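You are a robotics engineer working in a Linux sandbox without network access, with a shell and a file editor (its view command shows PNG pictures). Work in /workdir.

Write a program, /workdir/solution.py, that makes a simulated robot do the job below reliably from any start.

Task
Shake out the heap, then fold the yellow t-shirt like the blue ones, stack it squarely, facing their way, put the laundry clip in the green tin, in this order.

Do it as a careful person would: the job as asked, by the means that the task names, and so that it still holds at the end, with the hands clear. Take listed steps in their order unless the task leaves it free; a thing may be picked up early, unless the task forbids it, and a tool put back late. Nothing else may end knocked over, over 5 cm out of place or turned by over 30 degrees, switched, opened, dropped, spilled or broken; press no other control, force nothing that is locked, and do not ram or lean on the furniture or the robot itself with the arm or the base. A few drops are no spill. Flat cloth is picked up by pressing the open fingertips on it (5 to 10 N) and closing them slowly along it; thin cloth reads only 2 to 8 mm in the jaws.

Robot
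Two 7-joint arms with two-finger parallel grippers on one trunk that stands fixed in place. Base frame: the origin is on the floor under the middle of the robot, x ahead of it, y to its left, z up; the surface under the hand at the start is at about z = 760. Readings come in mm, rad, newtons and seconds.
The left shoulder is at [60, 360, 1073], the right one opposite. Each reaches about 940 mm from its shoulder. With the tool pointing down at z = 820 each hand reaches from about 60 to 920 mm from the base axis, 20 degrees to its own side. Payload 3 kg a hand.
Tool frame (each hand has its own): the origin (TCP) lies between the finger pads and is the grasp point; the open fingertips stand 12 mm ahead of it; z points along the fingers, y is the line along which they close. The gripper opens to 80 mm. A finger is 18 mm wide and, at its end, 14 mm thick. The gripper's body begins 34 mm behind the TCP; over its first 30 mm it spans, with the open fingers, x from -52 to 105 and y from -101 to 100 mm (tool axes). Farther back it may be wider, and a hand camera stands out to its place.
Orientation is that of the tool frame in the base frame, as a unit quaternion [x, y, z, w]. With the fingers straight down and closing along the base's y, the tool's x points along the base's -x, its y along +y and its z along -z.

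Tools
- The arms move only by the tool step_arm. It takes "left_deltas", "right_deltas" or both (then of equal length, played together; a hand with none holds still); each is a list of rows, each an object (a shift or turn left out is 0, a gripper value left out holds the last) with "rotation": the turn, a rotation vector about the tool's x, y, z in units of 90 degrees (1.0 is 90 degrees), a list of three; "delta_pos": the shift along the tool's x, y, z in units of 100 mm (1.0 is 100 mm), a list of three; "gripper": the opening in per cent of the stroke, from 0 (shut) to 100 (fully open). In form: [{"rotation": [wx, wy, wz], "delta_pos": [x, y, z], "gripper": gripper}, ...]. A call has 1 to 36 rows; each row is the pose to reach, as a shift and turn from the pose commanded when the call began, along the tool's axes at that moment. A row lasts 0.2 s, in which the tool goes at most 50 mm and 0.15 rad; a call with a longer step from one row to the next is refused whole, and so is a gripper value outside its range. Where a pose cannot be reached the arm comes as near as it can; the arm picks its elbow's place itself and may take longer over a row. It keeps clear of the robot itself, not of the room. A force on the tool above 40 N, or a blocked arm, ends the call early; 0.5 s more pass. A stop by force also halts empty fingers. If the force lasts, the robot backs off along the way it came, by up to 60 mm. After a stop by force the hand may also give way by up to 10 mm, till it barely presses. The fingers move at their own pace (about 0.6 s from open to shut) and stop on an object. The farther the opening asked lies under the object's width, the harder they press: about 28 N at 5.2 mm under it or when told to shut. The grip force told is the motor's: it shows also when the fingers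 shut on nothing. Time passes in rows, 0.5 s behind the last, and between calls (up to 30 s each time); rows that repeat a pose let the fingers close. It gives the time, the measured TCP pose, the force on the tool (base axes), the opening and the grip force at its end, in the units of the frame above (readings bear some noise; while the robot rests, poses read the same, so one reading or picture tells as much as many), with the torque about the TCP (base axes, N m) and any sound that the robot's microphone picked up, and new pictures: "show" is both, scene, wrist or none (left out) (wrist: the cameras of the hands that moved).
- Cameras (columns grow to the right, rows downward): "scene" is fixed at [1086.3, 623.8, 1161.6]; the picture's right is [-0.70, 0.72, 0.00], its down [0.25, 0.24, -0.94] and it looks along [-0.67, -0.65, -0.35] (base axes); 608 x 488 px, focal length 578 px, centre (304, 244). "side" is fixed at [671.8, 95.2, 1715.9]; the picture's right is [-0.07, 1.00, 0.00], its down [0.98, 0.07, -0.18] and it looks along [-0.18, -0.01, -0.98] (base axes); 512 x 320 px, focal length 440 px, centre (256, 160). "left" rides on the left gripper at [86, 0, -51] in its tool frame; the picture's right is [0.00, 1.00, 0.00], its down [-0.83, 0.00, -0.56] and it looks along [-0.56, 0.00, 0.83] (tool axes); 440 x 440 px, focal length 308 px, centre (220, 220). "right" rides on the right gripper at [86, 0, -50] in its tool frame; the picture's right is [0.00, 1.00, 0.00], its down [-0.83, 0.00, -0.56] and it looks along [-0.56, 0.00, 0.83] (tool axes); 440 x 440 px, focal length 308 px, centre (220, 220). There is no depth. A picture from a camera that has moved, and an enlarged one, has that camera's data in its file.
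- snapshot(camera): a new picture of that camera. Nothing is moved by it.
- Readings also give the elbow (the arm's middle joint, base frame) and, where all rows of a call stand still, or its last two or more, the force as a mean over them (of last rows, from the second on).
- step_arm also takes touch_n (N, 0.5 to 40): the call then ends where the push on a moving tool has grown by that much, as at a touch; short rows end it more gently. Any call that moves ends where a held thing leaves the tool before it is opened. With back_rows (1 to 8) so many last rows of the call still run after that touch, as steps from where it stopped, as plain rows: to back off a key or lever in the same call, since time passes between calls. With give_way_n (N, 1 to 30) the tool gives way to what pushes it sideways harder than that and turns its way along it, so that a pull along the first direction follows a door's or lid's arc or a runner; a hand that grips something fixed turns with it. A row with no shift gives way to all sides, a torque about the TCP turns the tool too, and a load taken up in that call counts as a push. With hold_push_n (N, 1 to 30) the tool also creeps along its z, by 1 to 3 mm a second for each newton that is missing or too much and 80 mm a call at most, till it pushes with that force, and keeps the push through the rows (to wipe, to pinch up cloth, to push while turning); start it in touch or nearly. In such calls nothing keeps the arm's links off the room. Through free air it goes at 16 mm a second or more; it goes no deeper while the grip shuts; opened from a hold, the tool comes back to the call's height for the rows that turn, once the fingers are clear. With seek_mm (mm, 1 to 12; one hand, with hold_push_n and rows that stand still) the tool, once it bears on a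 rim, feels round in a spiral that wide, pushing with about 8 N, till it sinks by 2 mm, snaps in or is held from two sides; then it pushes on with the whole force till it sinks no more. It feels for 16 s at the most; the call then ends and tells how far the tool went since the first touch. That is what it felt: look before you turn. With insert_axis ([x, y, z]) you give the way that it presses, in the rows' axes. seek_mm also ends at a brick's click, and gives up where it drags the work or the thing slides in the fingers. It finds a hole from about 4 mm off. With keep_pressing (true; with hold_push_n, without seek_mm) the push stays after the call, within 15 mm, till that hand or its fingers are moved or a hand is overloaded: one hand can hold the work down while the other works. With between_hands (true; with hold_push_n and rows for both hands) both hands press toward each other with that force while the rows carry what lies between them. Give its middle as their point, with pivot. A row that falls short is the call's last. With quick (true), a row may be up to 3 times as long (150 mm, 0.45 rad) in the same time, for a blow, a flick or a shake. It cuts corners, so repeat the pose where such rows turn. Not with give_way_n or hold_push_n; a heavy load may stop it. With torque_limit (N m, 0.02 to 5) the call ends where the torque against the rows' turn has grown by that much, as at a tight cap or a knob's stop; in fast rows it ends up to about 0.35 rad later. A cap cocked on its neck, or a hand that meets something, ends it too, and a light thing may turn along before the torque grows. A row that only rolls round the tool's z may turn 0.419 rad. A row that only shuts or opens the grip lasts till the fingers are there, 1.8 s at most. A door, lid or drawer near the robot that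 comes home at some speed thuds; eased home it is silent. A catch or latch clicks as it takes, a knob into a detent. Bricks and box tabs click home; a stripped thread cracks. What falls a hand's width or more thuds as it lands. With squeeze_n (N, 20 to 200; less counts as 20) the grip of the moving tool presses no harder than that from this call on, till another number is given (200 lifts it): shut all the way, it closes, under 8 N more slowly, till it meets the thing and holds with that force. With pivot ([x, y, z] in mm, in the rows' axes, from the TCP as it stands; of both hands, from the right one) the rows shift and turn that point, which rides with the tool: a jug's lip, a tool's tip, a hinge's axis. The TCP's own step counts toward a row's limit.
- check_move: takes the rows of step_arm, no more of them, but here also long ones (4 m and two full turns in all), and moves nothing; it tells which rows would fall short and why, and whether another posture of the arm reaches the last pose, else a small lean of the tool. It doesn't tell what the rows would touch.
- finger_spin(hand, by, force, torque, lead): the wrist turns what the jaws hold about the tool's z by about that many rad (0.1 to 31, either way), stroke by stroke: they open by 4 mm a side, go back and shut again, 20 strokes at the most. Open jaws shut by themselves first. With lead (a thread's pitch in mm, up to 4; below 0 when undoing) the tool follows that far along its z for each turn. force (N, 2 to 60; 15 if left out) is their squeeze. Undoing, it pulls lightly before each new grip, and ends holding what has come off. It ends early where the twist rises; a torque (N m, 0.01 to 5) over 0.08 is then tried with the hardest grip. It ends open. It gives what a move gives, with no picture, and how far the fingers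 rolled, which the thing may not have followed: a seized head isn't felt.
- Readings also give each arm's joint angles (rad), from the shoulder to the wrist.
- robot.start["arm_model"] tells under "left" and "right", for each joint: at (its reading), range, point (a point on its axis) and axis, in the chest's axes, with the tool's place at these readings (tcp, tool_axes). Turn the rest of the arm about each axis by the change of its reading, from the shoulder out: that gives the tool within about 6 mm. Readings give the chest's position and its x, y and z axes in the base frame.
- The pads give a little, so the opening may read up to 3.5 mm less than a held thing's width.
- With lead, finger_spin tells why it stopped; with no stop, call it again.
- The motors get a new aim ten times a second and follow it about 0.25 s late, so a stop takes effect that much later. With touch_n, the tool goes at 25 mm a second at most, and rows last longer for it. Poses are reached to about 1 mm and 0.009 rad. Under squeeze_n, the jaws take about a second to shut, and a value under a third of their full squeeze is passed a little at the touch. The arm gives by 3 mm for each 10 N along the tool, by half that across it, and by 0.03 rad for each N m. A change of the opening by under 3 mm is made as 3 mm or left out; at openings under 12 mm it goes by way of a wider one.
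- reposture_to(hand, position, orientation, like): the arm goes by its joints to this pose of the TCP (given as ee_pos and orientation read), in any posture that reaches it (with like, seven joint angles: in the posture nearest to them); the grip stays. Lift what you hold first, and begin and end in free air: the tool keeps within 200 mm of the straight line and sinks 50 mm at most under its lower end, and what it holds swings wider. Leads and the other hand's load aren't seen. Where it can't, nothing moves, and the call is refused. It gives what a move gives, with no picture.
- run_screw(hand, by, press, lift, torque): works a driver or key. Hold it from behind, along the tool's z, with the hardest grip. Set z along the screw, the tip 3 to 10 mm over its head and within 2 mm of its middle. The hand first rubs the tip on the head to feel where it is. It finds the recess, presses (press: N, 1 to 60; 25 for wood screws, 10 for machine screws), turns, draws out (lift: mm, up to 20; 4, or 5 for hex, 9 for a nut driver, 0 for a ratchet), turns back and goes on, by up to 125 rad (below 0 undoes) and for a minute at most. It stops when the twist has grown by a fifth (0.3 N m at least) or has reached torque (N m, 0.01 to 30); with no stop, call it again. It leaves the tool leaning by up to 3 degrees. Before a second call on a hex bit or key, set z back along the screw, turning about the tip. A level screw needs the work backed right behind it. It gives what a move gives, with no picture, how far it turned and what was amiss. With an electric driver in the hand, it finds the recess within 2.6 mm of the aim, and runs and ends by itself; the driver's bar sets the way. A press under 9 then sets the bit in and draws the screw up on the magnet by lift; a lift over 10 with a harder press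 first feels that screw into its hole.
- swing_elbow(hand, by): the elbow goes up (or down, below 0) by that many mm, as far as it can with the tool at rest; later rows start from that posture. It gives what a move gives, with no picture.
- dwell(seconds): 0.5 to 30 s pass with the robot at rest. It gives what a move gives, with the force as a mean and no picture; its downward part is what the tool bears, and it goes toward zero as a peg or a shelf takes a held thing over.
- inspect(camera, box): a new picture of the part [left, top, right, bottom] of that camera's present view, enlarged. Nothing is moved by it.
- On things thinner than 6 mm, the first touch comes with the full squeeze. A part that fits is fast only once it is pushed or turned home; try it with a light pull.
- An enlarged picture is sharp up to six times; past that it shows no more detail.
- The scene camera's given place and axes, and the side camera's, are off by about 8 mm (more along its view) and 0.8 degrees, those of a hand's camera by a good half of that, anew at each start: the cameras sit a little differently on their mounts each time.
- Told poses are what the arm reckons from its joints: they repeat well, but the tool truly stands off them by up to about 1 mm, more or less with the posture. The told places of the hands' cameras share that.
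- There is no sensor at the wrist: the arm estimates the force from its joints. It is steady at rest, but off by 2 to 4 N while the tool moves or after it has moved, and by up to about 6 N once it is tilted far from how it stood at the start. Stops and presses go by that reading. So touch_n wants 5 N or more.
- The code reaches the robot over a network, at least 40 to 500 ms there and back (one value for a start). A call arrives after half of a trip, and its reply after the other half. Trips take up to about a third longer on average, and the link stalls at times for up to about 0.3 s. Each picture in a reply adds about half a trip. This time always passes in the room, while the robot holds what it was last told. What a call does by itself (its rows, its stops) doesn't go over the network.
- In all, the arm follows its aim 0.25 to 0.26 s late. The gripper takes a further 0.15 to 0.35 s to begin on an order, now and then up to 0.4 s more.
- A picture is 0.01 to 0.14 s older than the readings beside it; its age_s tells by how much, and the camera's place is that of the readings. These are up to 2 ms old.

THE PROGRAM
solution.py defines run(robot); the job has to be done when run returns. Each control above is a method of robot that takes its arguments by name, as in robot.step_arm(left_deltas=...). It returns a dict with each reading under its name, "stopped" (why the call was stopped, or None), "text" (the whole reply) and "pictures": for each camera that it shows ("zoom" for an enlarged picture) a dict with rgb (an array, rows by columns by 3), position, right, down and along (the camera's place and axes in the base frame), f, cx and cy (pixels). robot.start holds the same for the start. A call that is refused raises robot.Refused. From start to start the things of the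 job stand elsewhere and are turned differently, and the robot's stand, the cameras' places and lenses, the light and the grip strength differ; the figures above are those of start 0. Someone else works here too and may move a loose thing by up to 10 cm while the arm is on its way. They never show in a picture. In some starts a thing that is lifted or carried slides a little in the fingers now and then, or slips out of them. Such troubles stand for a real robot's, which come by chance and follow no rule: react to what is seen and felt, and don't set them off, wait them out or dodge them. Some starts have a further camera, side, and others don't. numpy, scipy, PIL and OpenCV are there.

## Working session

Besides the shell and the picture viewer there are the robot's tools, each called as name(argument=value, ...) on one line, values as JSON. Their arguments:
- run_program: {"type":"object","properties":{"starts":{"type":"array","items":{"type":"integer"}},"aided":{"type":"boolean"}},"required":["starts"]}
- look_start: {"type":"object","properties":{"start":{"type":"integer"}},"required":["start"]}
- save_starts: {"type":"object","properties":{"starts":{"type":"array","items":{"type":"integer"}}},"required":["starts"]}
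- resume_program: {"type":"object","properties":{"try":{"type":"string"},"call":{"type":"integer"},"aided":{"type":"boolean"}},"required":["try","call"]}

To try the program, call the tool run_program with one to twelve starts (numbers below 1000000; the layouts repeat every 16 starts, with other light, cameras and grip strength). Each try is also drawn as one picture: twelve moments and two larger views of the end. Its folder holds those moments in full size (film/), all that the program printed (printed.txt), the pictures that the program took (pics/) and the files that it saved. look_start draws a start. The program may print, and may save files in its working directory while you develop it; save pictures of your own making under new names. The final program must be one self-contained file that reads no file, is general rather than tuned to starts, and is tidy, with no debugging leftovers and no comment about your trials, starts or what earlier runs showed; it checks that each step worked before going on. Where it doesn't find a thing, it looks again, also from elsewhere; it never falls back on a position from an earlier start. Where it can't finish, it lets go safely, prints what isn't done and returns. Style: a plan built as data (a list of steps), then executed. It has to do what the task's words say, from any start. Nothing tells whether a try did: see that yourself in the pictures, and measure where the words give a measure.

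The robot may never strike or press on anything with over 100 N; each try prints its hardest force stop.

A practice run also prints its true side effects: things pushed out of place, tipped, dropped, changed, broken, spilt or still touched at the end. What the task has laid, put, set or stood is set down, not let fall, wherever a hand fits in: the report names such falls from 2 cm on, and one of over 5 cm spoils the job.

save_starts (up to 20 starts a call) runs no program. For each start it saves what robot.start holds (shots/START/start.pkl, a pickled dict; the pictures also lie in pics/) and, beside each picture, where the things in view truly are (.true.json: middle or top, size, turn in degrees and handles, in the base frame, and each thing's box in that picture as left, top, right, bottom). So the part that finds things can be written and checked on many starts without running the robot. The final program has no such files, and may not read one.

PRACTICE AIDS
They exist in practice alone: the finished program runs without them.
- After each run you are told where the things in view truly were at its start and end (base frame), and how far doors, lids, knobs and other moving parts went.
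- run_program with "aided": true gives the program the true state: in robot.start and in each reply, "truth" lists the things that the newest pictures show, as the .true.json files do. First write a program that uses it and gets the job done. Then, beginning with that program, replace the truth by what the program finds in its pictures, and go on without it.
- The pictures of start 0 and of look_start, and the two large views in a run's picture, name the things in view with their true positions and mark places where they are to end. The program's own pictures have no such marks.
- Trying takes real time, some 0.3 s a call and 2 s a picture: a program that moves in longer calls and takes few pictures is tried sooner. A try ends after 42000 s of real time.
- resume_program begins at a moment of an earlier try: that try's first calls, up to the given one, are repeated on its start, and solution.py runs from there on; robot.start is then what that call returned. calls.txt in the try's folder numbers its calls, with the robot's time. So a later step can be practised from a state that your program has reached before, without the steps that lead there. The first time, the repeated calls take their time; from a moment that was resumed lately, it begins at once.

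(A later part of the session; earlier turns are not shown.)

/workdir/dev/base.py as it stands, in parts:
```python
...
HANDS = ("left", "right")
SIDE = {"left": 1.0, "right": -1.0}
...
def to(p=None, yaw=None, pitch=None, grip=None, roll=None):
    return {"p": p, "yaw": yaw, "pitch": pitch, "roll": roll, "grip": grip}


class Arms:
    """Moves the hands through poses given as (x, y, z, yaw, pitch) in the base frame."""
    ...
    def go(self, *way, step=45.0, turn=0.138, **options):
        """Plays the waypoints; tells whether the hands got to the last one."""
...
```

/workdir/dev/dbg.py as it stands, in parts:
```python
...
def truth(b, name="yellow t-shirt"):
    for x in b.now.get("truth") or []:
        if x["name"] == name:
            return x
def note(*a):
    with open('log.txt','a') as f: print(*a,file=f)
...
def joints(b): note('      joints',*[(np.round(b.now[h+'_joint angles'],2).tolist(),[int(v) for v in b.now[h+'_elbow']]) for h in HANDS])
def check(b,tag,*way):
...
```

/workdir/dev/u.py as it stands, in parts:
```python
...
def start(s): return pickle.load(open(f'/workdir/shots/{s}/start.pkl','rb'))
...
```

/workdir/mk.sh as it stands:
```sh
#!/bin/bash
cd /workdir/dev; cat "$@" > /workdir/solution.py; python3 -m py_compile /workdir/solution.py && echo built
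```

View /workdir/pics/a.png

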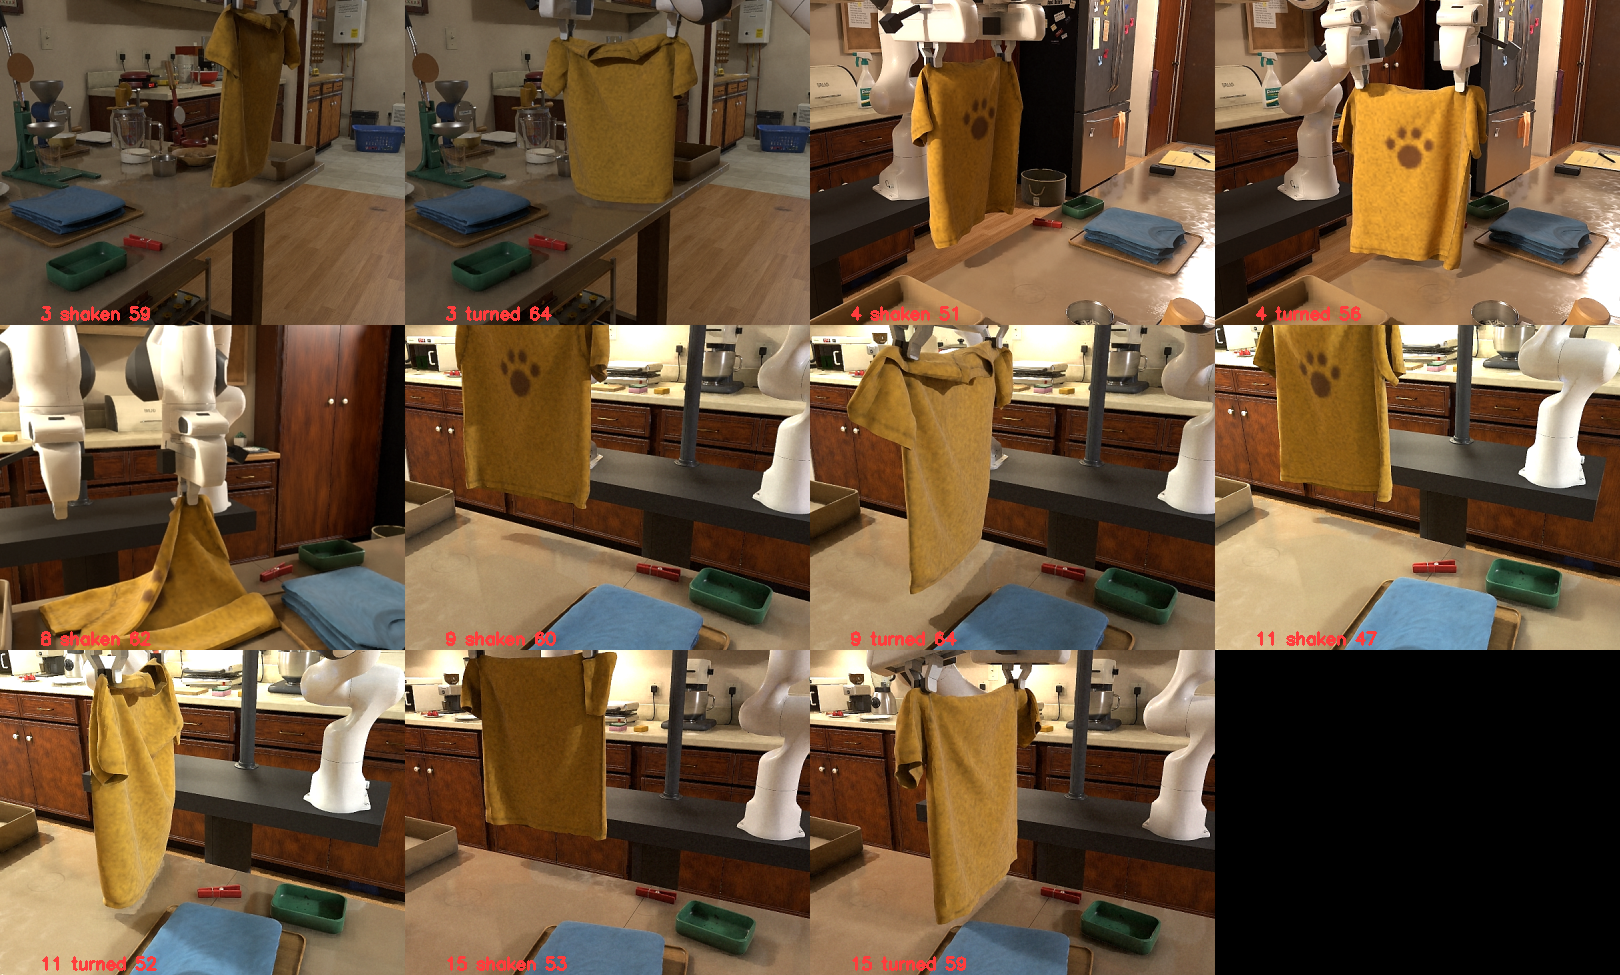

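```bash
cd /workdir/dev; cat > e12.py <<'E'

X,Y,Z=np.eye(3)
def flat(v): return np.array([v[0],v[1],0.])
def heading(deg): return np.array([np.cos(np.radians(deg)),np.sin(np.radians(deg)),0.])
def pair(x,y,z,d,t=0,pitch=(0,0),tilt=(0,0),grip=None):
    u=heading(90-t)*d/2
    return {h:to(np.array([x,y,z])+u*SIDE[h],-90*SIDE[h]-t,pitch[i],grip,tilt[i]*SIDE[h]) for i,h in enumerate(HANDS)}
def run(robot):
    b=Arms(robot); y0=round(truth(b)['centre'][1]/50)*50; UP=130
    k=int(robot.start['left_ee_pos'][0]*10)+int(robot.start['right_ee_pos'][0]*10)
    pn,tn,tf=((15,30,20),(25,40,25))[k%2]; note('var',y0,pn,tn,tf)
    free=lambda *w,**k: b.go(*w,step=90,turn=.3,quick=True,**k)
    mid=y0-40; yf=min(y0-65,-55); yc=yf+357
    def test(tag,make,d):
        ok=[check(b,f'{tag} -{m}',*make(d-m)) for m in (0,40)]
        r=b.go(*make(d),step=40,tag=tag); joints(b); return r
    def apart():
        free({h:to(b.aim[h][:3]+Y*SIDE[h]*170+Z*60) for h in HANDS},{h:to([650,mid+SIDE[h]*165,1080],-90*SIDE[h],0,10,0) for h in HANDS},tag='apart'); joints(b)
    free({h:to([650,mid+SIDE[h]*165,1080],-90*SIDE[h],0,10,0) for h in HANDS},tag='look')
    for s in (1,-1):
        o=lambda far,near:(far,near)[::s]
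        free(pair(660,mid,1030,260),tag='hang')
        test(f'turn{s}',lambda d:[pair(655,mid+(yf+235-mid)*q,1030-40*q,d,90*s*q,o(0,pn*q),o(tf*min(1,1.5*q),-tn*min(1,1.5*q))) for q in (.25,.5,.75,1)],260)
        test(f'lay{s}',lambda d:[pair(655,yf+130,900,d,90*s,o(0,pn),o(tf,-tn*.7)),pair(655,yf+40,850,d,90*s,o(0,pn+5),o(10,-5)),pair(655,yf,840+(y0<-50)*0,d,90*s,o(0,pn+5),o(5,0))],260)
        apart()
    for pl,pr in ((15,-8),(22,-8),(30,-8),(38,-8)):
        if check(b,f'C {pl} {pr}',pair(743,yf+100,1000,300,0,(pl,pr)),pair(743,yf+100,900,145,0,(pl,pr)),pair(743,yf+100,780,145,0,(pl,pr))): break
    pl+=8
    free(pair(743,yf+100,1000,300,0,(pl,pr)),pair(743,yf+100,930,145,0,(pl,pr)),tag='C'); joints(b)
    test('C up',lambda d:[pair(650,yf+100,1150,d,0,(15,15))],145)
    xm=683
    test('turnC',lambda d:[pair(650+(xm-650)*q,yf+100+(yc-80-yf-100)*q,1160,d,90*q,(15-5*q,15+pn*.6*q),(tf*.6*min(1,1.5*q),-(tn+10)*min(1,1.5*q))) for q in (.25,.5,.75,1)],145)
    P=(10,15+pn*.6)
    test('apex',lambda d:[pair(xm,yc+35,1040,d,90,P,(tf*.6,-tn-10)),pair(xm,yc+80,1000,d,90,P,(tf*.6,-tn-10))],145)
    test('end',lambda d:[pair(xm,yc-70,880,d,90,P,(5,-tn-5)),pair(xm,yc-90,870,d,90,P,(0,-tn))],145)
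    apart()
E
cd ..; ./mk.sh base.py vis.py geo.py dbg.py e12.py; cd dev; python3 fake.py 4 0
```

```text
built
4 calls 15 time 38.099999999999994
0 calls 15 time 37.9
```

run_program(starts=[4,20,1,3,8,11,0,16], aided=true)

```text
start 4: the program ran to its end; ended at 52 s after 32 calls; force stops 0; side effects: none; picture: runs/016_start4/film.png
truly, at the start (base frame, mm): yellow t-shirt middle [703.0, 147.0, 793.0], its own corners (two of the hem, then the upper outer ends) [[765.0, 147.0, 762.0], [710.0, 140.0, 761.0], [671.0, 241.0, 761.0], [746.0, 75.0, 761.0]], the middle of its top edge [614.0, 167.0, 762.0], 20% lying open; laundry clip middle [599.0, 377.0, 768.0], turned 18.0 degrees; tee tin top [625.0, 527.0, 764.0], turned -99.0 degrees; green tin middle [625.0, 527.0, 775.0], turned -99.0 degrees; shallow wicker basket middle [681.0, -227.0, 790.0], turned -90.0 degrees
truly, at the end (base frame, mm): yellow t-shirt middle [703.0, 147.0, 793.0], its own corners (two of the hem, then the upper outer ends) [[765.0, 147.0, 762.0], [710.0, 140.0, 761.0], [671.0, 241.0, 761.0], [746.0, 75.0, 761.0]], the middle of its top edge [614.0, 167.0, 762.0], 20% lying open; laundry clip middle [599.0, 377.0, 768.0], turned 18.0 degrees; tee tin top [625.0, 527.0, 764.0], turned -99.0 degrees; shallow wicker basket middle [681.0, -227.0, 790.0], turned -90.0 degrees; folded blue t-shirt middle [822.0, 439.0, 795.0], turned -88.0 degrees; folded blue t-shirt middle [833.0, 431.0, 774.0], turned -91.0 degrees; walnut middle [898.0, -109.0, 783.0], turned -150.0 degrees; walnut middle [898.0, -151.0, 783.0], turned -30.0 degrees; flat wooden tray middle [829.0, 436.0, 764.0], turned -90.0 degrees; cup of rice middle [940.0, 20.0, 786.0],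 turned 0.0 degrees; green tin middle [625.0, 527.0, 775.0], turned -99.0 degrees; nut bowl middle [910.0, -130.0, 781.0], turned 0.0 degrees; walnut middle [934.0, -130.0, 783.0], turned 90.0 degrees
truly, parts that move: nutcracker lever turns from -7 (shut) to 100 (open) degrees: 100 at the start, 100 to 100 on the way, 100 at the end

start 20: the program ran to its end; ended at 45 s after 32 calls; force stops 0; side effects: none; picture: runs/016_start20/film.png
truly, at the start (base frame, mm): yellow t-shirt middle [703.0, 147.0, 793.0], its own corners (two of the hem, then the upper outer ends) [[765.0, 147.0, 762.0], [710.0, 140.0, 761.0], [671.0, 241.0, 761.0], [746.0, 75.0, 761.0]], the middle of its top edge [614.0, 167.0, 762.0], 20% lying open; laundry clip middle [599.0, 377.0, 768.0], turned 18.0 degrees; tee tin top [625.0, 527.0, 764.0], turned -99.0 degrees; green tin middle [625.0, 527.0, 775.0], turned -99.0 degrees; shallow wicker basket middle [681.0, -227.0, 790.0], turned -90.0 degrees
truly, at the end (base frame, mm): yellow t-shirt middle [703.0, 147.0, 793.0], its own corners (two of the hem, then the upper outer ends) [[765.0, 147.0, 762.0], [710.0, 140.0, 761.0], [671.0, 241.0, 761.0], [746.0, 75.0, 761.0]], the middle of its top edge [614.0, 167.0, 762.0], 20% lying open; laundry clip middle [599.0, 377.0, 768.0], turned 18.0 degrees; tee tin top [625.0, 527.0, 764.0], turned -99.0 degrees; shallow wicker basket middle [681.0, -227.0, 790.0], turned -90.0 degrees; folded blue t-shirt middle [822.0, 439.0, 795.0], turned -88.0 degrees; walnut middle [898.0, -109.0, 783.0], turned -150.0 degrees; folded blue t-shirt middle [833.0, 431.0, 774.0], turned -91.0 degrees; walnut middle [898.0, -151.0, 783.0], turned -30.0 degrees;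 cup of rice middle [940.0, 20.0, 786.0], turned 0.0 degrees; flat wooden tray middle [829.0, 436.0, 764.0], turned -90.0 degrees; green tin middle [625.0, 527.0, 775.0], turned -99.0 degrees; nut bowl middle [910.0, -130.0, 781.0], turned 0.0 degrees; walnut middle [934.0, -130.0, 783.0], turned 90.0 degrees
truly, parts that move: nutcracker lever turns from -7 (shut) to 100 (open) degrees: 100 at the start, 100 to 100 on the way, 100 at the end

start 1: the program ran to its end; ended at 50 s after 33 calls; force stops 0; side effects: none; picture: runs/016_start1/film.png
truly, at the start (base frame, mm): yellow t-shirt middle [707.0, 103.0, 793.0], its own corners (two of the hem, then the upper outer ends) [[645.0, 103.0, 762.0], [700.0, 110.0, 761.0], [739.0, 9.0, 761.0], [664.0, 175.0, 761.0]], the middle of its top edge [796.0, 83.0, 762.0], 19% lying open; laundry clip middle [634.0, 349.0, 768.0], turned 124.0 degrees; tee tin top [623.0, 522.0, 764.0], turned -101.0 degrees; shallow wicker basket middle [684.0, -263.0, 790.0], turned -92.0 degrees; green tin middle [623.0, 522.0, 775.0], turned -101.0 degrees; cup of rice middle [940.0, -30.0, 786.0], turned 0.0 degrees; walnut middle [898.0, -159.0, 783.0], turned -150.0 degrees; walnut middle [898.0, -201.0, 783.0], turned -30.0 degrees; nut bowl middle [910.0, -180.0, 781.0], turned 0.0 degrees; folded blue t-shirt middle [823.0, 384.0, 795.0], turned -87.0 degrees; walnut middle [934.0, -180.0, 783.0], turned 90.0 degrees
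truly, at the end (base frame, mm): yellow t-shirt middle [707.0, 103.0, 793.0], its own corners (two of the hem, then the upper outer ends) [[645.0, 103.0, 762.0], [700.0, 110.0, 761.0], [739.0, 9.0, 761.0], [664.0, 175.0, 761.0]], the middle of its top edge [796.0, 83.0, 762.0], 19% lying open; laundry clip middle [634.0, 349.0, 768.0], turned 124.0 degrees; tee tin top [623.0, 522.0, 764.0], turned -101.0 degrees; shallow wicker basket middle [684.0, -263.0, 790.0], turned -92.0 degrees; folded blue t-shirt middle [823.0, 384.0, 795.0], turned -87.0 degrees; folded blue t-shirt middle [836.0, 378.0, 774.0], turned -89.0 degrees; walnut middle [898.0, -159.0, 783.0], turned -150.0 degrees; flat wooden tray middle [830.0, 381.0, 764.0], turned -88.0 degrees; walnut middle [898.0, -201.0, 783.0], turned -30.0 degrees; cup of rice middle [940.0, -30.0, 786.0], turned 0.0 degrees; nut bowl middle [910.0, -180.0, 781.0], turned 0.0 degrees; walnut middle [934.0, -180.0, 783.0], turned 90.0 degrees; green tin middle [623.0, 522.0, 775.0], turned -101.0 degrees

start 3: the program ran to its end; ended at 52 s after 32 calls; force stops 0; side effects: none; picture: runs/016_start3/film.png
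truly, at the start (base frame, mm): yellow t-shirt middle [703.0, 97.0, 793.0], its own corners (two of the hem, then the upper outer ends) [[765.0, 97.0, 762.0], [710.0, 90.0, 761.0], [671.0, 191.0, 761.0], [746.0, 25.0, 761.0]], the middle of its top edge [614.0, 117.0, 762.0], 20% lying open; laundry clip middle [633.0, 417.0, 768.0], turned -175.0 degrees; tee tin top [644.0, 549.0, 764.0], turned -97.0 degrees; green tin middle [644.0, 549.0, 775.0], turned -97.0 degrees
truly, at the end (base frame, mm): yellow t-shirt middle [703.0, 97.0, 793.0], its own corners (two of the hem, then the upper outer ends) [[765.0, 97.0, 762.0], [710.0, 90.0, 761.0], [671.0, 191.0, 761.0], [746.0, 25.0, 761.0]], the middle of its top edge [614.0, 117.0, 762.0], 20% lying open; laundry clip middle [633.0, 417.0, 768.0], turned -175.0 degrees; tee tin top [644.0, 549.0, 764.0], turned -97.0 degrees; shallow wicker basket middle [684.0, -270.0, 790.0], turned -92.0 degrees; walnut middle [898.0, -159.0, 783.0], turned -150.0 degrees; walnut middle [898.0, -201.0, 783.0], turned -30.0 degrees; cup of rice middle [940.0, -30.0, 786.0], turned 0.0 degrees; folded blue t-shirt middle [880.0, 388.0, 795.0], turned -95.0 degrees; nut bowl middle [910.0, -180.0, 781.0], turned 0.0 degrees; walnut middle [934.0, -180.0, 783.0], turned 90.0 degrees; folded blue t-shirt middle [890.0, 375.0, 774.0], turned -98.0 degrees; flat wooden tray middle [887.0, 384.0, 764.0], turned -96.0 degrees

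start 8: the program ran to its end; ended at 57 s after 32 calls; force stops 0; side effects: none; picture: runs/016_start8/film.png
truly, at the start (base frame, mm): yellow t-shirt middle [703.0, -3.0, 793.0], its own corners (two of the hem, then the upper outer ends) [[765.0, -3.0, 762.0], [710.0, -10.0, 761.0], [671.0, 91.0, 761.0], [746.0, -75.0, 761.0]], the middle of its top edge [614.0, 17.0, 762.0], 20% lying open; laundry clip middle [635.0, 252.0, 768.0], turned -72.0 degrees; tee tin top [620.0, 398.0, 764.0], turned -93.0 degrees; green tin middle [620.0, 398.0, 775.0], turned -93.0 degrees; shallow wicker basket middle [686.0, -345.0, 790.0], turned -91.0 degrees; folded blue t-shirt middle [836.0, 279.0, 795.0], turned -92.0 degrees
truly, at the end (base frame, mm): yellow t-shirt middle [703.0, -3.0, 793.0], its own corners (two of the hem, then the upper outer ends) [[765.0, -3.0, 762.0], [710.0, -10.0, 761.0], [671.0, 91.0, 761.0], [746.0, -75.0, 761.0]], the middle of its top edge [614.0, 17.0, 762.0], 20% lying open; laundry clip middle [635.0, 252.0, 768.0], turned -72.0 degrees; tee tin top [620.0, 398.0, 764.0], turned -93.0 degrees; shallow wicker basket middle [686.0, -345.0, 790.0], turned -91.0 degrees; folded blue t-shirt middle [836.0, 279.0, 795.0], turned -92.0 degrees; folded blue t-shirt middle [846.0, 268.0, 774.0], turned -95.0 degrees; walnut middle [898.0, -259.0, 783.0], turned -150.0 degrees; walnut middle [898.0, -301.0, 783.0], turned -30.0 degrees; flat wooden tray middle [843.0, 275.0, 764.0], turned -93.0 degrees; cup of rice middle [940.0, -130.0, 786.0], turned 0.0 degrees; nut bowl middle [910.0, -280.0, 781.0], turned 0.0 degrees; green tin middle [620.0, 398.0, 775.0], turned -93.0 degrees; walnut middle [934.0, -280.0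, 783.0], turned 90.0 degrees

start 11: the program ran to its end; ended at 45 s after 32 calls; force stops 0; side effects: none; picture: runs/016_start11/film.png
truly, at the start (base frame, mm): yellow t-shirt middle [703.0, -3.0, 793.0], its own corners (two of the hem, then the upper outer ends) [[765.0, -3.0, 762.0], [710.0, -10.0, 761.0], [671.0, 91.0, 761.0], [746.0, -75.0, 761.0]], the middle of its top edge [614.0, 17.0, 762.0], 20% lying open; laundry clip middle [649.0, 250.0, 768.0], turned -60.0 degrees; tee tin top [636.0, 411.0, 764.0], turned -86.0 degrees; green tin middle [636.0, 411.0, 775.0], turned -86.0 degrees; shallow wicker basket middle [700.0, -382.0, 790.0], turned -90.0 degrees
truly, at the end (base frame, mm): yellow t-shirt middle [703.0, -3.0, 793.0], its own corners (two of the hem, then the upper outer ends) [[765.0, -3.0, 762.0], [710.0, -10.0, 761.0], [671.0, 91.0, 761.0], [746.0, -75.0, 761.0]], the middle of its top edge [614.0, 17.0, 762.0], 20% lying open; laundry clip middle [649.0, 250.0, 768.0], turned -60.0 degrees; tee tin top [636.0, 411.0, 764.0], turned -86.0 degrees; shallow wicker basket middle [700.0, -382.0, 790.0], turned -90.0 degrees; folded blue t-shirt middle [834.0, 318.0, 795.0], turned -84.0 degrees; cup of rice middle [940.0, -130.0, 786.0], turned 0.0 degrees; folded blue t-shirt middle [848.0, 315.0, 774.0], turned -87.0 degrees; nut bowl middle [910.0, -280.0, 781.0], turned 0.0 degrees; flat wooden tray middle [841.0, 316.0, 764.0], turned -86.0 degrees; green tin middle [636.0, 411.0, 775.0], turned -86.0 degrees

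start 0: the program ran to its end; ended at 54 s after 32 calls; force stops 0; side effects: none; picture: runs/016_start0/film.png
truly, at the start (base frame, mm): yellow t-shirt middle [707.0, -97.0, 793.0], its own corners (two of the hem, then the upper outer ends) [[645.0, -97.0, 762.0], [700.0, -90.0, 761.0], [739.0, -191.0, 761.0], [664.0, -25.0, 761.0]], the middle of its top edge [796.0, -117.0, 762.0], 19% lying open; laundry clip middle [623.0, 158.0, 768.0], turned 70.0 degrees; tee tin top [616.0, 305.0, 764.0], turned -84.0 degrees; green tin middle [616.0, 305.0, 775.0], turned -84.0 degrees
truly, at the end (base frame, mm): yellow t-shirt middle [707.0, -101.0, 791.0], its own corners (two of the hem, then the upper outer ends) [[645.0, -97.0, 762.0], [700.0, -90.0, 761.0], [738.0, -191.0, 761.0], [664.0, -25.0, 761.0]], the middle of its top edge [796.0, -117.0, 762.0], 20% lying open; laundry clip middle [623.0, 158.0, 768.0], turned 70.0 degrees; tee tin top [616.0, 305.0, 764.0], turned -84.0 degrees; shallow wicker basket middle [695.0, -467.0, 790.0], turned -93.0 degrees; folded blue t-shirt middle [866.0, 181.0, 795.0], turned -75.0 degrees; cup of rice middle [940.0, -230.0, 786.0], turned 0.0 degrees; nut bowl middle [910.0, -380.0, 781.0], turned 0.0 degrees; folded blue t-shirt middle [880.0, 182.0, 774.0], turned -78.0 degrees; flat wooden tray middle [874.0, 179.0, 764.0], turned -76.0 degrees; green tin middle [616.0, 305.0, 775.0], turned -84.0 degrees

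start 16: the program ran to its end; ended at 59 s after 32 calls; force stops 0; side effects: none; picture: runs/016_start16/film.png
truly, at the start (base frame, mm): yellow t-shirt middle [707.0, -97.0, 793.0], its own corners (two of the hem, then the upper outer ends) [[645.0, -97.0, 762.0], [700.0, -90.0, 761.0], [739.0, -191.0, 761.0], [664.0, -25.0, 761.0]], the middle of its top edge [796.0, -117.0, 762.0], 19% lying open; laundry clip middle [623.0, 158.0, 768.0], turned 70.0 degrees; tee tin top [616.0, 305.0, 764.0], turned -84.0 degrees; green tin middle [616.0, 305.0, 775.0], turned -84.0 degrees
truly, at the end (base frame, mm): yellow t-shirt middle [707.0, -101.0, 791.0], its own corners (two of the hem, then the upper outer ends) [[645.0, -97.0, 762.0], [700.0, -90.0, 761.0], [738.0, -191.0, 761.0], [664.0, -25.0, 761.0]], the middle of its top edge [796.0, -117.0, 762.0], 20% lying open; laundry clip middle [623.0, 158.0, 768.0], turned 70.0 degrees; tee tin top [616.0, 305.0, 764.0], turned -84.0 degrees; shallow wicker basket middle [695.0, -467.0, 790.0], turned -93.0 degrees; folded blue t-shirt middle [866.0, 181.0, 795.0], turned -75.0 degrees; walnut middle [898.0, -359.0, 783.0], turned -150.0 degrees; walnut middle [898.0, -401.0, 783.0], turned -30.0 degrees; cup of rice middle [940.0, -230.0, 786.0], turned 0.0 degrees; nut bowl middle [910.0, -380.0, 781.0], turned 0.0 degrees; folded blue t-shirt middle [880.0, 182.0, 774.0], turned -78.0 degrees; flat wooden tray middle [874.0, 179.0, 764.0], turned -76.0 degrees; walnut middle [934.0, -380.0, 783.0], turned 90.0 degrees; green tin middle [616.0, 305.0, 775.0], turned -84.0 degrees
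```

```bash
cd /workdir; for s in 4 20 1 3 8 11 0 16; do echo "== $s"; grep -v "own \[" runs/016_start$s/log.txt | grep "var\|FAIL\|CHECK\|!" | grep -v "every row" | cut -c1-210; done; grep -v "own \[" runs/016_start4/log.txt | grep -A1 "^turn\|^lay\|^apart\|^C \|^apex\|^end" | grep -v "^--\|CHECK" | cut -c1-170
```

```text
== 4
var 150 15 30 20
CHECK apex -0 5 right row 5 the arm is stretched; short by 12.0 mm and 0.192 rad)
CHECK apex -40 6 right row 5, 6 the arm is stretched; short by 8.0 mm and 0.122 rad)
apex FAIL t=44.2 real=130 L [756, 380, 1003] 9.2 [1, 1, 2] R [610, 376, 1005] 9.2 [1, 0, 0] 
      ! right hand out of reach, approached as far as the arm can: row 12 (row 12: the arm is stretched; short by 3.0 mm and 0.105 rad)
== 20
var 150 15 30 20
CHECK apex -0 5 right row 5 the arm is stretched; short by 12.0 mm and 0.192 rad)
CHECK apex -40 6 right row 5, 6 the arm is stretched; short by 8.0 mm and 0.122 rad)
apex FAIL t=38.6 real=116 L [756, 379, 1003] 9.2 [1, -1, 1] R [610, 376, 1004] 10.5 [-2, -2, 2] 
      ! right hand out of reach, approached as far as the arm can: row 12 (row 12: the arm is stretched; short by 4.0 mm and 0.105 rad)
== 1
var 100 25 40 25
CHECK C 15 -8 6 left row 4 meet the other arm; short by 12.0 mm and 0.0 rad)
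CHECK apex -40 6 right row 5 joint 5 at its end (1 is at the shoulder); short by 18.0 mm and 0.297 rad)
== 3
var 100 15 30 20
CHECK apex -0 5 right row 5 joint 2 at its end (1 is at the shoulder); short by 12.0 mm and 0.157 rad)
CHECK apex -40 6 right row 5, 6 the arm is stretched; short by 11.0 mm and 0.192 rad)
apex FAIL t=43.6 real=113 L [756, 379, 1003] 10.4 [0, 1, 0] R [610, 376, 1007] 10.4 [-2, -2, 3] 
      ! right hand out of reach, approached as far as the arm can: row 12 (row 12: the arm is stretched; short by 5.0 mm and 0.157 rad)
== 8
var 0 25 40 25
CHECK apex -40 6 right row 5, 6 joint 2 at its end (1 is at the shoulder); short by 11.0 mm and 0.192 rad)
== 11
var 0 15 30 20
CHECK apex -40 6 right row 5, 6 joint 2 at its end (1 is at the shoulder); short by 4.0 mm and 0.052 rad)
== 0
var -100 25 40 25
CHECK lay1 -40 5 left row 5 meet the other arm; short by 40.0 mm and 0.175 rad
== 16
var -100 15 30 20
turn1     t=8.9 real=26 L [785, 179, 990] 9.2 [0, 1, -1] R [525, 180, 989] 9.2 [0, 0, -1] 
      joints ([-0.16, 0.73, 0.48, 1.33, 0.04, 1.07, -2.97], [328, 365, 1259]) ([0.84, 0.4, 0.04, 1.95, 0.42, 0.24, 0.56], [189, -209, 1332])
lay1      t=12.8 real=38 L [785, -54, 841] 9.2 [0, 2, 0] R [526, -55, 840] 9.2 [0, 2, -1] 
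      joints ([0.36, 1.19, 0.29, 0.86, -0.23, 0.9, -2.57], [352, 223, 1115]) ([1.22, 0.45, -0.58, 2.38, 0.08, 0.11, 0.65], [170, -187, 1327])
apart     t=15.3 real=47 L [650, 275, 1080] 9.2 [0, 1, 0] R [650, -56, 1080] 9.2 [4, -2, -2] 
      joints ([0.09, 0.14, 0.05, 1.87, -0.01, 1.13, -1.42], [183, 344, 1375]) ([0.88, 0.39, -0.48, 1.56, 0.19, 1.24, -1.21], [210, -238, 1337])
turn-1    t=22.0 real=69 L [525, 180, 990] 9.2 [1, 1, 1] R [785, 180, 990] 9.2 [1, 0, 1] 
      joints ([0.18, -0.14, 0.17, 2.55, 1.0, 0.47, -0.43], [95, 340, 1396]) ([0.58, 1.08, 0.09, 0.85, 0.31, 0.55, -2.68], [321, -180, 1151])
lay-1     t=25.1 real=80 L [525, -56, 840] 9.2 [0, 1, 0] R [785, -54, 840] 9.2 [1, -1, 1] 
      joints ([1.32, 0.59, -0.55, 2.11, 0.1, 0.28, 0.8], [160, 143, 1296]) ([0.42, 1.06, -0.06, 1.01, 0.16, 1.05, -2.83], [351, -236, 1155])
apart     t=27.8 real=87 L [650, 275, 1080] 9.2 [0, 0, 0] R [650, -55, 1080] 9.2 [0, -1, -1] 
      joints ([0.62, 0.16, -0.51, 1.87, 0.09, 1.14, -1.49], [182, 321, 1374]) ([0.78, 0.38, -0.36, 1.56, 0.14, 1.23, -1.17], [213, -249, 1339])
C         t=31.3 real=98 L [743, 118, 930] 9.2 [0, 2, 1] R [743, -27, 930] 9.2 [1, 1, -3] 
      joints ([-0.26, 0.76, 0.66, 1.56, -0.06, 0.84, -1.3], [328, 378, 1256]) ([0.69, 0.93, -0.35, 1.05, 0.16, 1.27, -1.16], [309, -192, 1201])
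C up      t=34.6 real=107 L [650, 118, 1150] 9.2 [0, 2, 0] R [651, -28, 1150] 9.2 [3, 1, 0] 
      joints ([-0.36, 0.25, 0.77, 1.66, 0.08, 1.2, -1.21], [206, 353, 1365]) ([0.66, 0.31, -0.26, 1.5, 0.33, 1.24, -1.24], [208, -269, 1350])
turnC     t=39.8 real=118 L [755, 223, 1160] 9.2 [1, 2, 0] R [611, 222, 1160] 9.2 [1, -2, -2] 
      joints ([-0.28, 0.78, 0.82, 0.86, -0.29, 1.72, -2.81], [329, 373, 1257]) ([1.15, 0.47, -0.4, 1.52, 0.62, 0.44, 0.55], [176, -180, 1320])
apex FAIL t=44.2 real=130 L [756, 380, 1003] 9.2 [1, 1, 2] R [610, 376, 1005] 9.2 [1, 0, 0] 
      ! right hand out of reach, approached as far as the arm can: row 12 (row 12: the arm is stretched; short by 3.0 mm and 0.105 rad)
end       t=48.6 real=139 L [755, 210, 873] 9.2 [-1, 1, 1] R [610, 212, 871] 9.2 [0, -1, -1] 
      joints ([-0.24, 0.96, 0.67, 1.27, -0.52, 1.27, -2.69], [360, 380, 1200]) ([1.03, 0.86, -0.2, 1.55, 0.81, 0.12, 0.29], [224, -117, 1218])
apart     t=51.7 real=146 L [649, 273, 1083] 9.2 [0, 0, -1] R [650, -56, 1081] 9.2 [1, 0, 1] 
      joints ([-0.48, 0.17, 0.66, 1.87, -0.11, 1.14, -1.35], [187, 369, 1373]) ([0.48, 0.36, -0.0, 1.56, 0.0, 1.23, -1.1], [227, -273, 1339])
```

```bash
cd /workdir; ls; ls dev; cat mk.sh; cat dev/base.py dev/vis.py dev/geo.py dev/dbg.py
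```

```text
__pycache__
dev
mk.sh
mont.py
pics
runs
shots
show.py
solution.py
start0
base.py
dbg.py
e1.py
e10.py
e11.py
e12.py
e2.py
e3.py
e4.py
e5.py
e6.py
e7.py
e8.py
e9.py
fake.py
geo.py
t1.py
t2.py
t3.py
t4.py
t5.py
t6.py
t7.py
t8.py
u.py
v.py
vis.py
#!/bin/bash
cd /workdir/dev; cat "$@" > /workdir/solution.py; python3 -m py_compile /workdir/solution.py && echo built
import time
import numpy as np
import cv2
from scipy.spatial.transform import Rotation as Rot

HANDS = ("left", "right")
SIDE = {"left": 1.0, "right": -1.0}
OTHER = {"left": "right", "right": "left"}
SHOULDER = {h: np.array([60.0, 360.0 * SIDE[h], 1073.0]) for h in HANDS}
DOWN = np.diag([-1.0, 1.0, -1.0])
REACH = 706.0
TABLE = 760.0


def unit(v):
    v = np.asarray(v, float)
    return v / max(np.linalg.norm(v), 1e-9)


def tool_axes(yaw, pitch=0.0, roll=0.0):
    """Fingers down, then pitched away from the camera's side, rolled, and turned about the vertical (degrees)."""
    return Rot.from_euler("ZXY", [yaw, roll, -pitch], degrees=True).as_matrix() @ DOWN


def wrist(hand, p, R):
    flange = p - 207.0 * R[:, 2]
    out = flange - SHOULDER[hand]
    return flange - 88.0 * unit(out - (out @ R[:, 2]) * R[:, 2])


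def stretch(hand, p, R):
    return np.linalg.norm(wrist(hand, p, R) - SHOULDER[hand])


def leaned(hand, p, R):
    """R, leaned away from the shoulder as far as it takes to reach p."""
    if stretch(hand, p, R) <= REACH:
        return R
    axis = unit(np.cross(R[:, 2], p - SHOULDER[hand]))
    lo, hi = 0.0, 1.1
    for _ in range(9):
        mid = (lo + hi) / 2
        if stretch(hand, p, Rot.from_rotvec(axis * mid).as_matrix() @ R) > REACH:
            lo = mid
        else:
            hi = mid
    return Rot.from_rotvec(axis * hi).as_matrix() @ R


def turn_between(A, B):
    return float(np.arccos(np.clip((np.trace(A.T @ B) - 1) / 2, -1, 1)))


def to(p=None, yaw=None, pitch=None, grip=None, roll=None):
    return {"p": p, "yaw": yaw, "pitch": pitch, "roll": roll, "grip": grip}


class Arms:
    """Moves the hands through poses given as (x, y, z, yaw, pitch) in the base frame."""

    def __init__(self, robot):
        self.robot = robot
        self.now = robot.start
        self.told = {h: (self.pos(h), self.rot(h)) for h in HANDS}
        self.aim = {}
        for h in HANDS:
            yaw, roll, pitch = Rot.from_matrix(self.rot(h) @ DOWN).as_euler("ZXY", degrees=True)
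            yaw = (yaw + 45 * SIDE[h] + 180) % 360 - 180 - 45 * SIDE[h]
            self.aim[h] = np.r_[self.pos(h), yaw, -pitch, roll]

    def pos(self, h):
        return np.array(self.now[h + "_ee_pos"], float)

    def rot(self, h):
        return Rot.from_quat(self.now[h + "_orientation"]).as_matrix()

    def opening(self, h):
        return self.now[h + "_opening"]

    def force(self, h):
        return np.array(self.now[h + "_ft_force"], float)

    def rows(self, way, step, turn):
        hands = [h for h in HANDS if any(h in w for w in way)]
        cur = {h: self.aim[h].copy() for h in hands}
        last = {h: self.told[h] for h in hands}
        out = []
        for w in way:
            goal, grip = {}, {}
            for h in hands:
                t = w.get(h, to())
                goal[h] = cur[h].copy()
                if t["p"] is not None:
                    goal[h][:3] = t["p"]
                for k, name in ((3, "yaw"), (4, "pitch"), (5, "roll")):
                    if t[name] is not None:
                        goal[h][k] = t[name]
                grip[h] = t["grip"]
            far, wide = w.get("step", step), w.get("turn", turn)
            n = max([w.get("rows", 1)] + [int(np.ceil(max(np.linalg.norm(goal[h][:3] - cur[h][:3]) / far,
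                    np.radians(np.linalg.norm(goal[h][3:] - cur[h][3:])) / wide) - 1e-6)) for h in hands])
            for k in range(1, n + 1):
                aim = {h: cur[h] + (goal[h] - cur[h]) * k / n for h in hands}
                pose = {h: (a[:3], leaned(h, a[:3], tool_axes(*a[3:]))) for h, a in aim.items()}
                m = max(int(np.ceil(max(np.linalg.norm(pose[h][0] - last[h][0]) / (far + 4),
                                        turn_between(last[h][1], pose[h][1]) / (wide + 0.008), 1))) for h in hands)
                for j in range(1, m + 1):
                    row = {}
                    for h in hands:
                        rv = Rot.from_matrix(last[h][1].T @ pose[h][1]).as_rotvec()
                        row[h] = (last[h][0] + (pose[h][0] - last[h][0]) * j / m,
                                  last[h][1] @ Rot.from_rotvec(rv * j / m).as_matrix(), grip[h], aim[h])
                    out.append(row)
                last = pose
            cur = goal
        return out

    def go(self, *way, step=45.0, turn=0.138, **options):
        """Plays the waypoints; tells whether the hands got to the last one."""
        rows = self.rows(way, step, turn)
        show = options.pop("show", "none")
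        for i in range(0, len(rows), 36):
            part = rows[i:i + 36]
            deltas = {}
            for h in part[0]:
                p0, R0 = self.told[h]
                deltas[h + "_deltas"] = []
                for p, R, grip, _ in (row[h] for row in part):
                    d = {"delta_pos": (R0.T @ (p - p0) / 100).tolist(),
                         "rotation": (Rot.from_matrix(R0.T @ R).as_rotvec() / (np.pi / 2)).tolist()}
                    if grip is not None:
                        d["gripper"] = float(np.clip(grip / 0.8, 0, 100))
                    deltas[h + "_deltas"].append(d)
            self.now = self.robot.step_arm(**deltas, **options, show=show if i + 36 >= len(rows) else "none")
            arrived = not self.now["stopped"]
            for h, (p, R, _, aim) in part[-1].items():
                off = np.linalg.norm(self.pos(h) - p) > 12 or turn_between(self.rot(h), R) > 0.08
                if off or self.now["stopped"] or "hold_push_n" in options:
                    near = min(part, key=lambda row: np.linalg.norm(row[h][0] - self.pos(h))
                               + 200 * turn_between(row[h][1], self.rot(h)))
                    self.told[h] = (self.pos(h), self.rot(h))
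                    self.aim[h] = np.r_[self.pos(h), near[h][3][3:]]
                    arrived &= not off or "hold_push_n" in options
                else:
                    self.told[h], self.aim[h] = (p, R), aim.copy()
            if not arrived:
                return False
        return True

    def picture(self, camera):
        return self.robot.snapshot(camera=camera)["pictures"][camera]


def project(pic, P):
    d = np.asarray(P, float) - pic["position"]
    z = d @ pic["along"]
    return np.stack([pic["cx"] + pic["f"] * (d @ pic["right"]) / z,
                     pic["cy"] + pic["f"] * (d @ pic["down"]) / z], -1)


def rays(pic, uv):
    uv = np.asarray(uv, float)
    return (np.asarray(pic["along"]) + (uv[..., :1] - pic["cx"]) / pic["f"] * np.asarray(pic["right"])
            + (uv[..., 1:] - pic["cy"]) / pic["f"] * np.asarray(pic["down"]))


def on_plane(pic, uv, z):
    r = rays(pic, uv)
    return pic["position"] + r * ((z - pic["position"][2]) / np.minimum(r[..., 2:], -1e-3))


def chroma(rgb):
    v = np.log(cv2.GaussianBlur(rgb.astype(np.float32), (0, 0), 0.8) + 2.0)
    return v[..., 0] - v[..., 1], v[..., 1] - v[..., 2], v[..., 1]


def yellow(pic):
    rg, gb, g = chroma(pic["rgb"])
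    m = ((gb - 0.5 * rg > 0.6) & (rg < 0.68) & (rg > 0.1)).astype(np.uint8)
    m = cv2.morphologyEx(m, cv2.MORPH_OPEN, np.ones((3, 3), np.uint8))
    n, lab, st, _ = cv2.connectedComponentsWithStats(m)
    if n < 2:
        return m
    return (lab == 1 + np.argmax(st[1:, 4])).astype(np.uint8)


def mask_points(pic, m, z):
    v, u = np.nonzero(m)
    return on_plane(pic, np.stack([u + 0.5, v + 0.5], -1), z)


HAND_BALLS = np.array([[0, 0, -15, 25], [0, 70, -75, 42], [0, -70, -75, 42], [0, 0, -80, 52], [95, 0, -65, 32],
                       [50, 0, -85, 25], [0, 0, -140, 55], [0, 0, -207, 60], [0, 0, -255, 50]], float)
UNDERSIDE = np.array([[x, y, -36.0] for x in (-34, 0, 34) for y in (-101, -67, -33, 0, 33, 67, 101)]
                     + [[x, y, -36.0] for x in (-52, 70, 105) for y in (-25, 25)])


def balls(hand, p, R):
    """The hand and forearm as balls (x, y, z, radius), with the elbow up."""
    S, W = SHOULDER[hand], wrist(hand, p, R)
    d = np.linalg.norm(W - S)
    u = (W - S) / d
    along = (d * d + 326.6 ** 2 - 392.8 ** 2) / (2 * d)
    elbow = S + along * u + np.sqrt(max(326.6 ** 2 - along ** 2, 0)) * unit([0, 0, 1] - u[2] * u)
    arm = [np.r_[W + (elbow - W) * k, 62] for k in (0, 0.2, 0.4, 0.6, 0.8)]
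    return np.vstack([np.c_[p + HAND_BALLS[:, :3] @ R.T, HAND_BALLS[:, 3]], arm])


def clearance(A, B):
    return float((np.linalg.norm(A[:, None, :3] - B[None, :, :3], axis=2) - A[:, 3:] - B[:, 3]).min())


class Grid:
    """Cells of the table's plane: rows run along x, columns along y."""

    def __init__(self, x0, x1, y0, y1, cell=2.0):
        self.origin, self.cell = np.array([x0, y0], float), cell
        self.xy = np.stack(np.meshgrid(np.arange(x0, x1, cell), np.arange(y0, y1, cell), indexing="ij"), -1)
        self.shape = self.xy.shape[:2]

    def at(self, values, P):
        ij = np.rint((np.asarray(P)[..., :2] - self.origin) / self.cell).astype(int)
        return values[np.clip(ij[..., 0], 0, self.shape[0] - 1), np.clip(ij[..., 1], 0, self.shape[1] - 1)]

    def warp(self, pic, image, z):
        uv = project(pic, np.dstack([self.xy, np.full(self.shape, z)])).astype(np.float32) - 0.5
        return cv2.remap(image, uv[..., 0], uv[..., 1], cv2.INTER_LINEAR)

T0=time.time()
def truth(b, name="yellow t-shirt"):
    for x in b.now.get("truth") or []:
        if x["name"] == name:
            return x
def note(*a):
    with open('log.txt','a') as f: print(*a,file=f)
NC=[0]
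def log(b,tag):
    t=truth(b) or {}
    I=lambda v:[int(round(x)) for x in v]
    note('%-9s t=%.1f real=%.0f'%(tag,b.now['time'],time.time()-T0),'L',I(b.pos('left')),b.opening('left'),I(b.force('left')),'R',I(b.pos('right')),b.opening('right'),I(b.force('right')), b.now['stopped'] or '')
    if t: note('      own',[I(c) for c in t['own_corners']],'neck',I(t['neck']),'open',t['lies_open'],'top',t['top_z'])
    for l in b.now['text'].split('\n'):
        if 'reach' in l or 'short' in l or 'sound' in l or 'left the' in l: note('      !',l[:200])
_go=Arms.go
def go_logged(self,*a,tag='',**k):
    r=_go(self,*a,**k); log(self,tag+('' if r else ' FAIL')); return r
Arms.go=go_logged
def keep(name,pic):
    import pickle
    pickle.dump({k:v for k,v in pic.items()},open(name+'.pkl','wb'))

def joints(b): note('      joints',*[(np.round(b.now[h+'_joint angles'],2).tolist(),[int(v) for v in b.now[h+'_elbow']]) for h in HANDS])
def check(b,tag,*way):
    rows=b.rows(way,100,.35)[:36]; D={}
    for h in rows[0]:
        p0,R0=b.told[h]
        D[h+'_deltas']=[{'delta_pos':(R0.T@(r[h][0]-p0)/100).tolist(),'rotation':(Rot.from_matrix(R0.T@r[h][1]).as_rotvec()/(np.pi/2)).tolist()} for r in rows]
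    try: r=b.robot.check_move(**D)['text']
    except b.robot.Refused as x: r='refused %s'%x
    import re
    short=re.sub(r'hand would fall short: |; another posture of the arm reaches the last pose|the arm would |; no clear posture.*|\(row \d+: ','',r).replace('\n',' | ')
    note('CHECK',tag,len(rows),short[:200]); return r.startswith('every')
```

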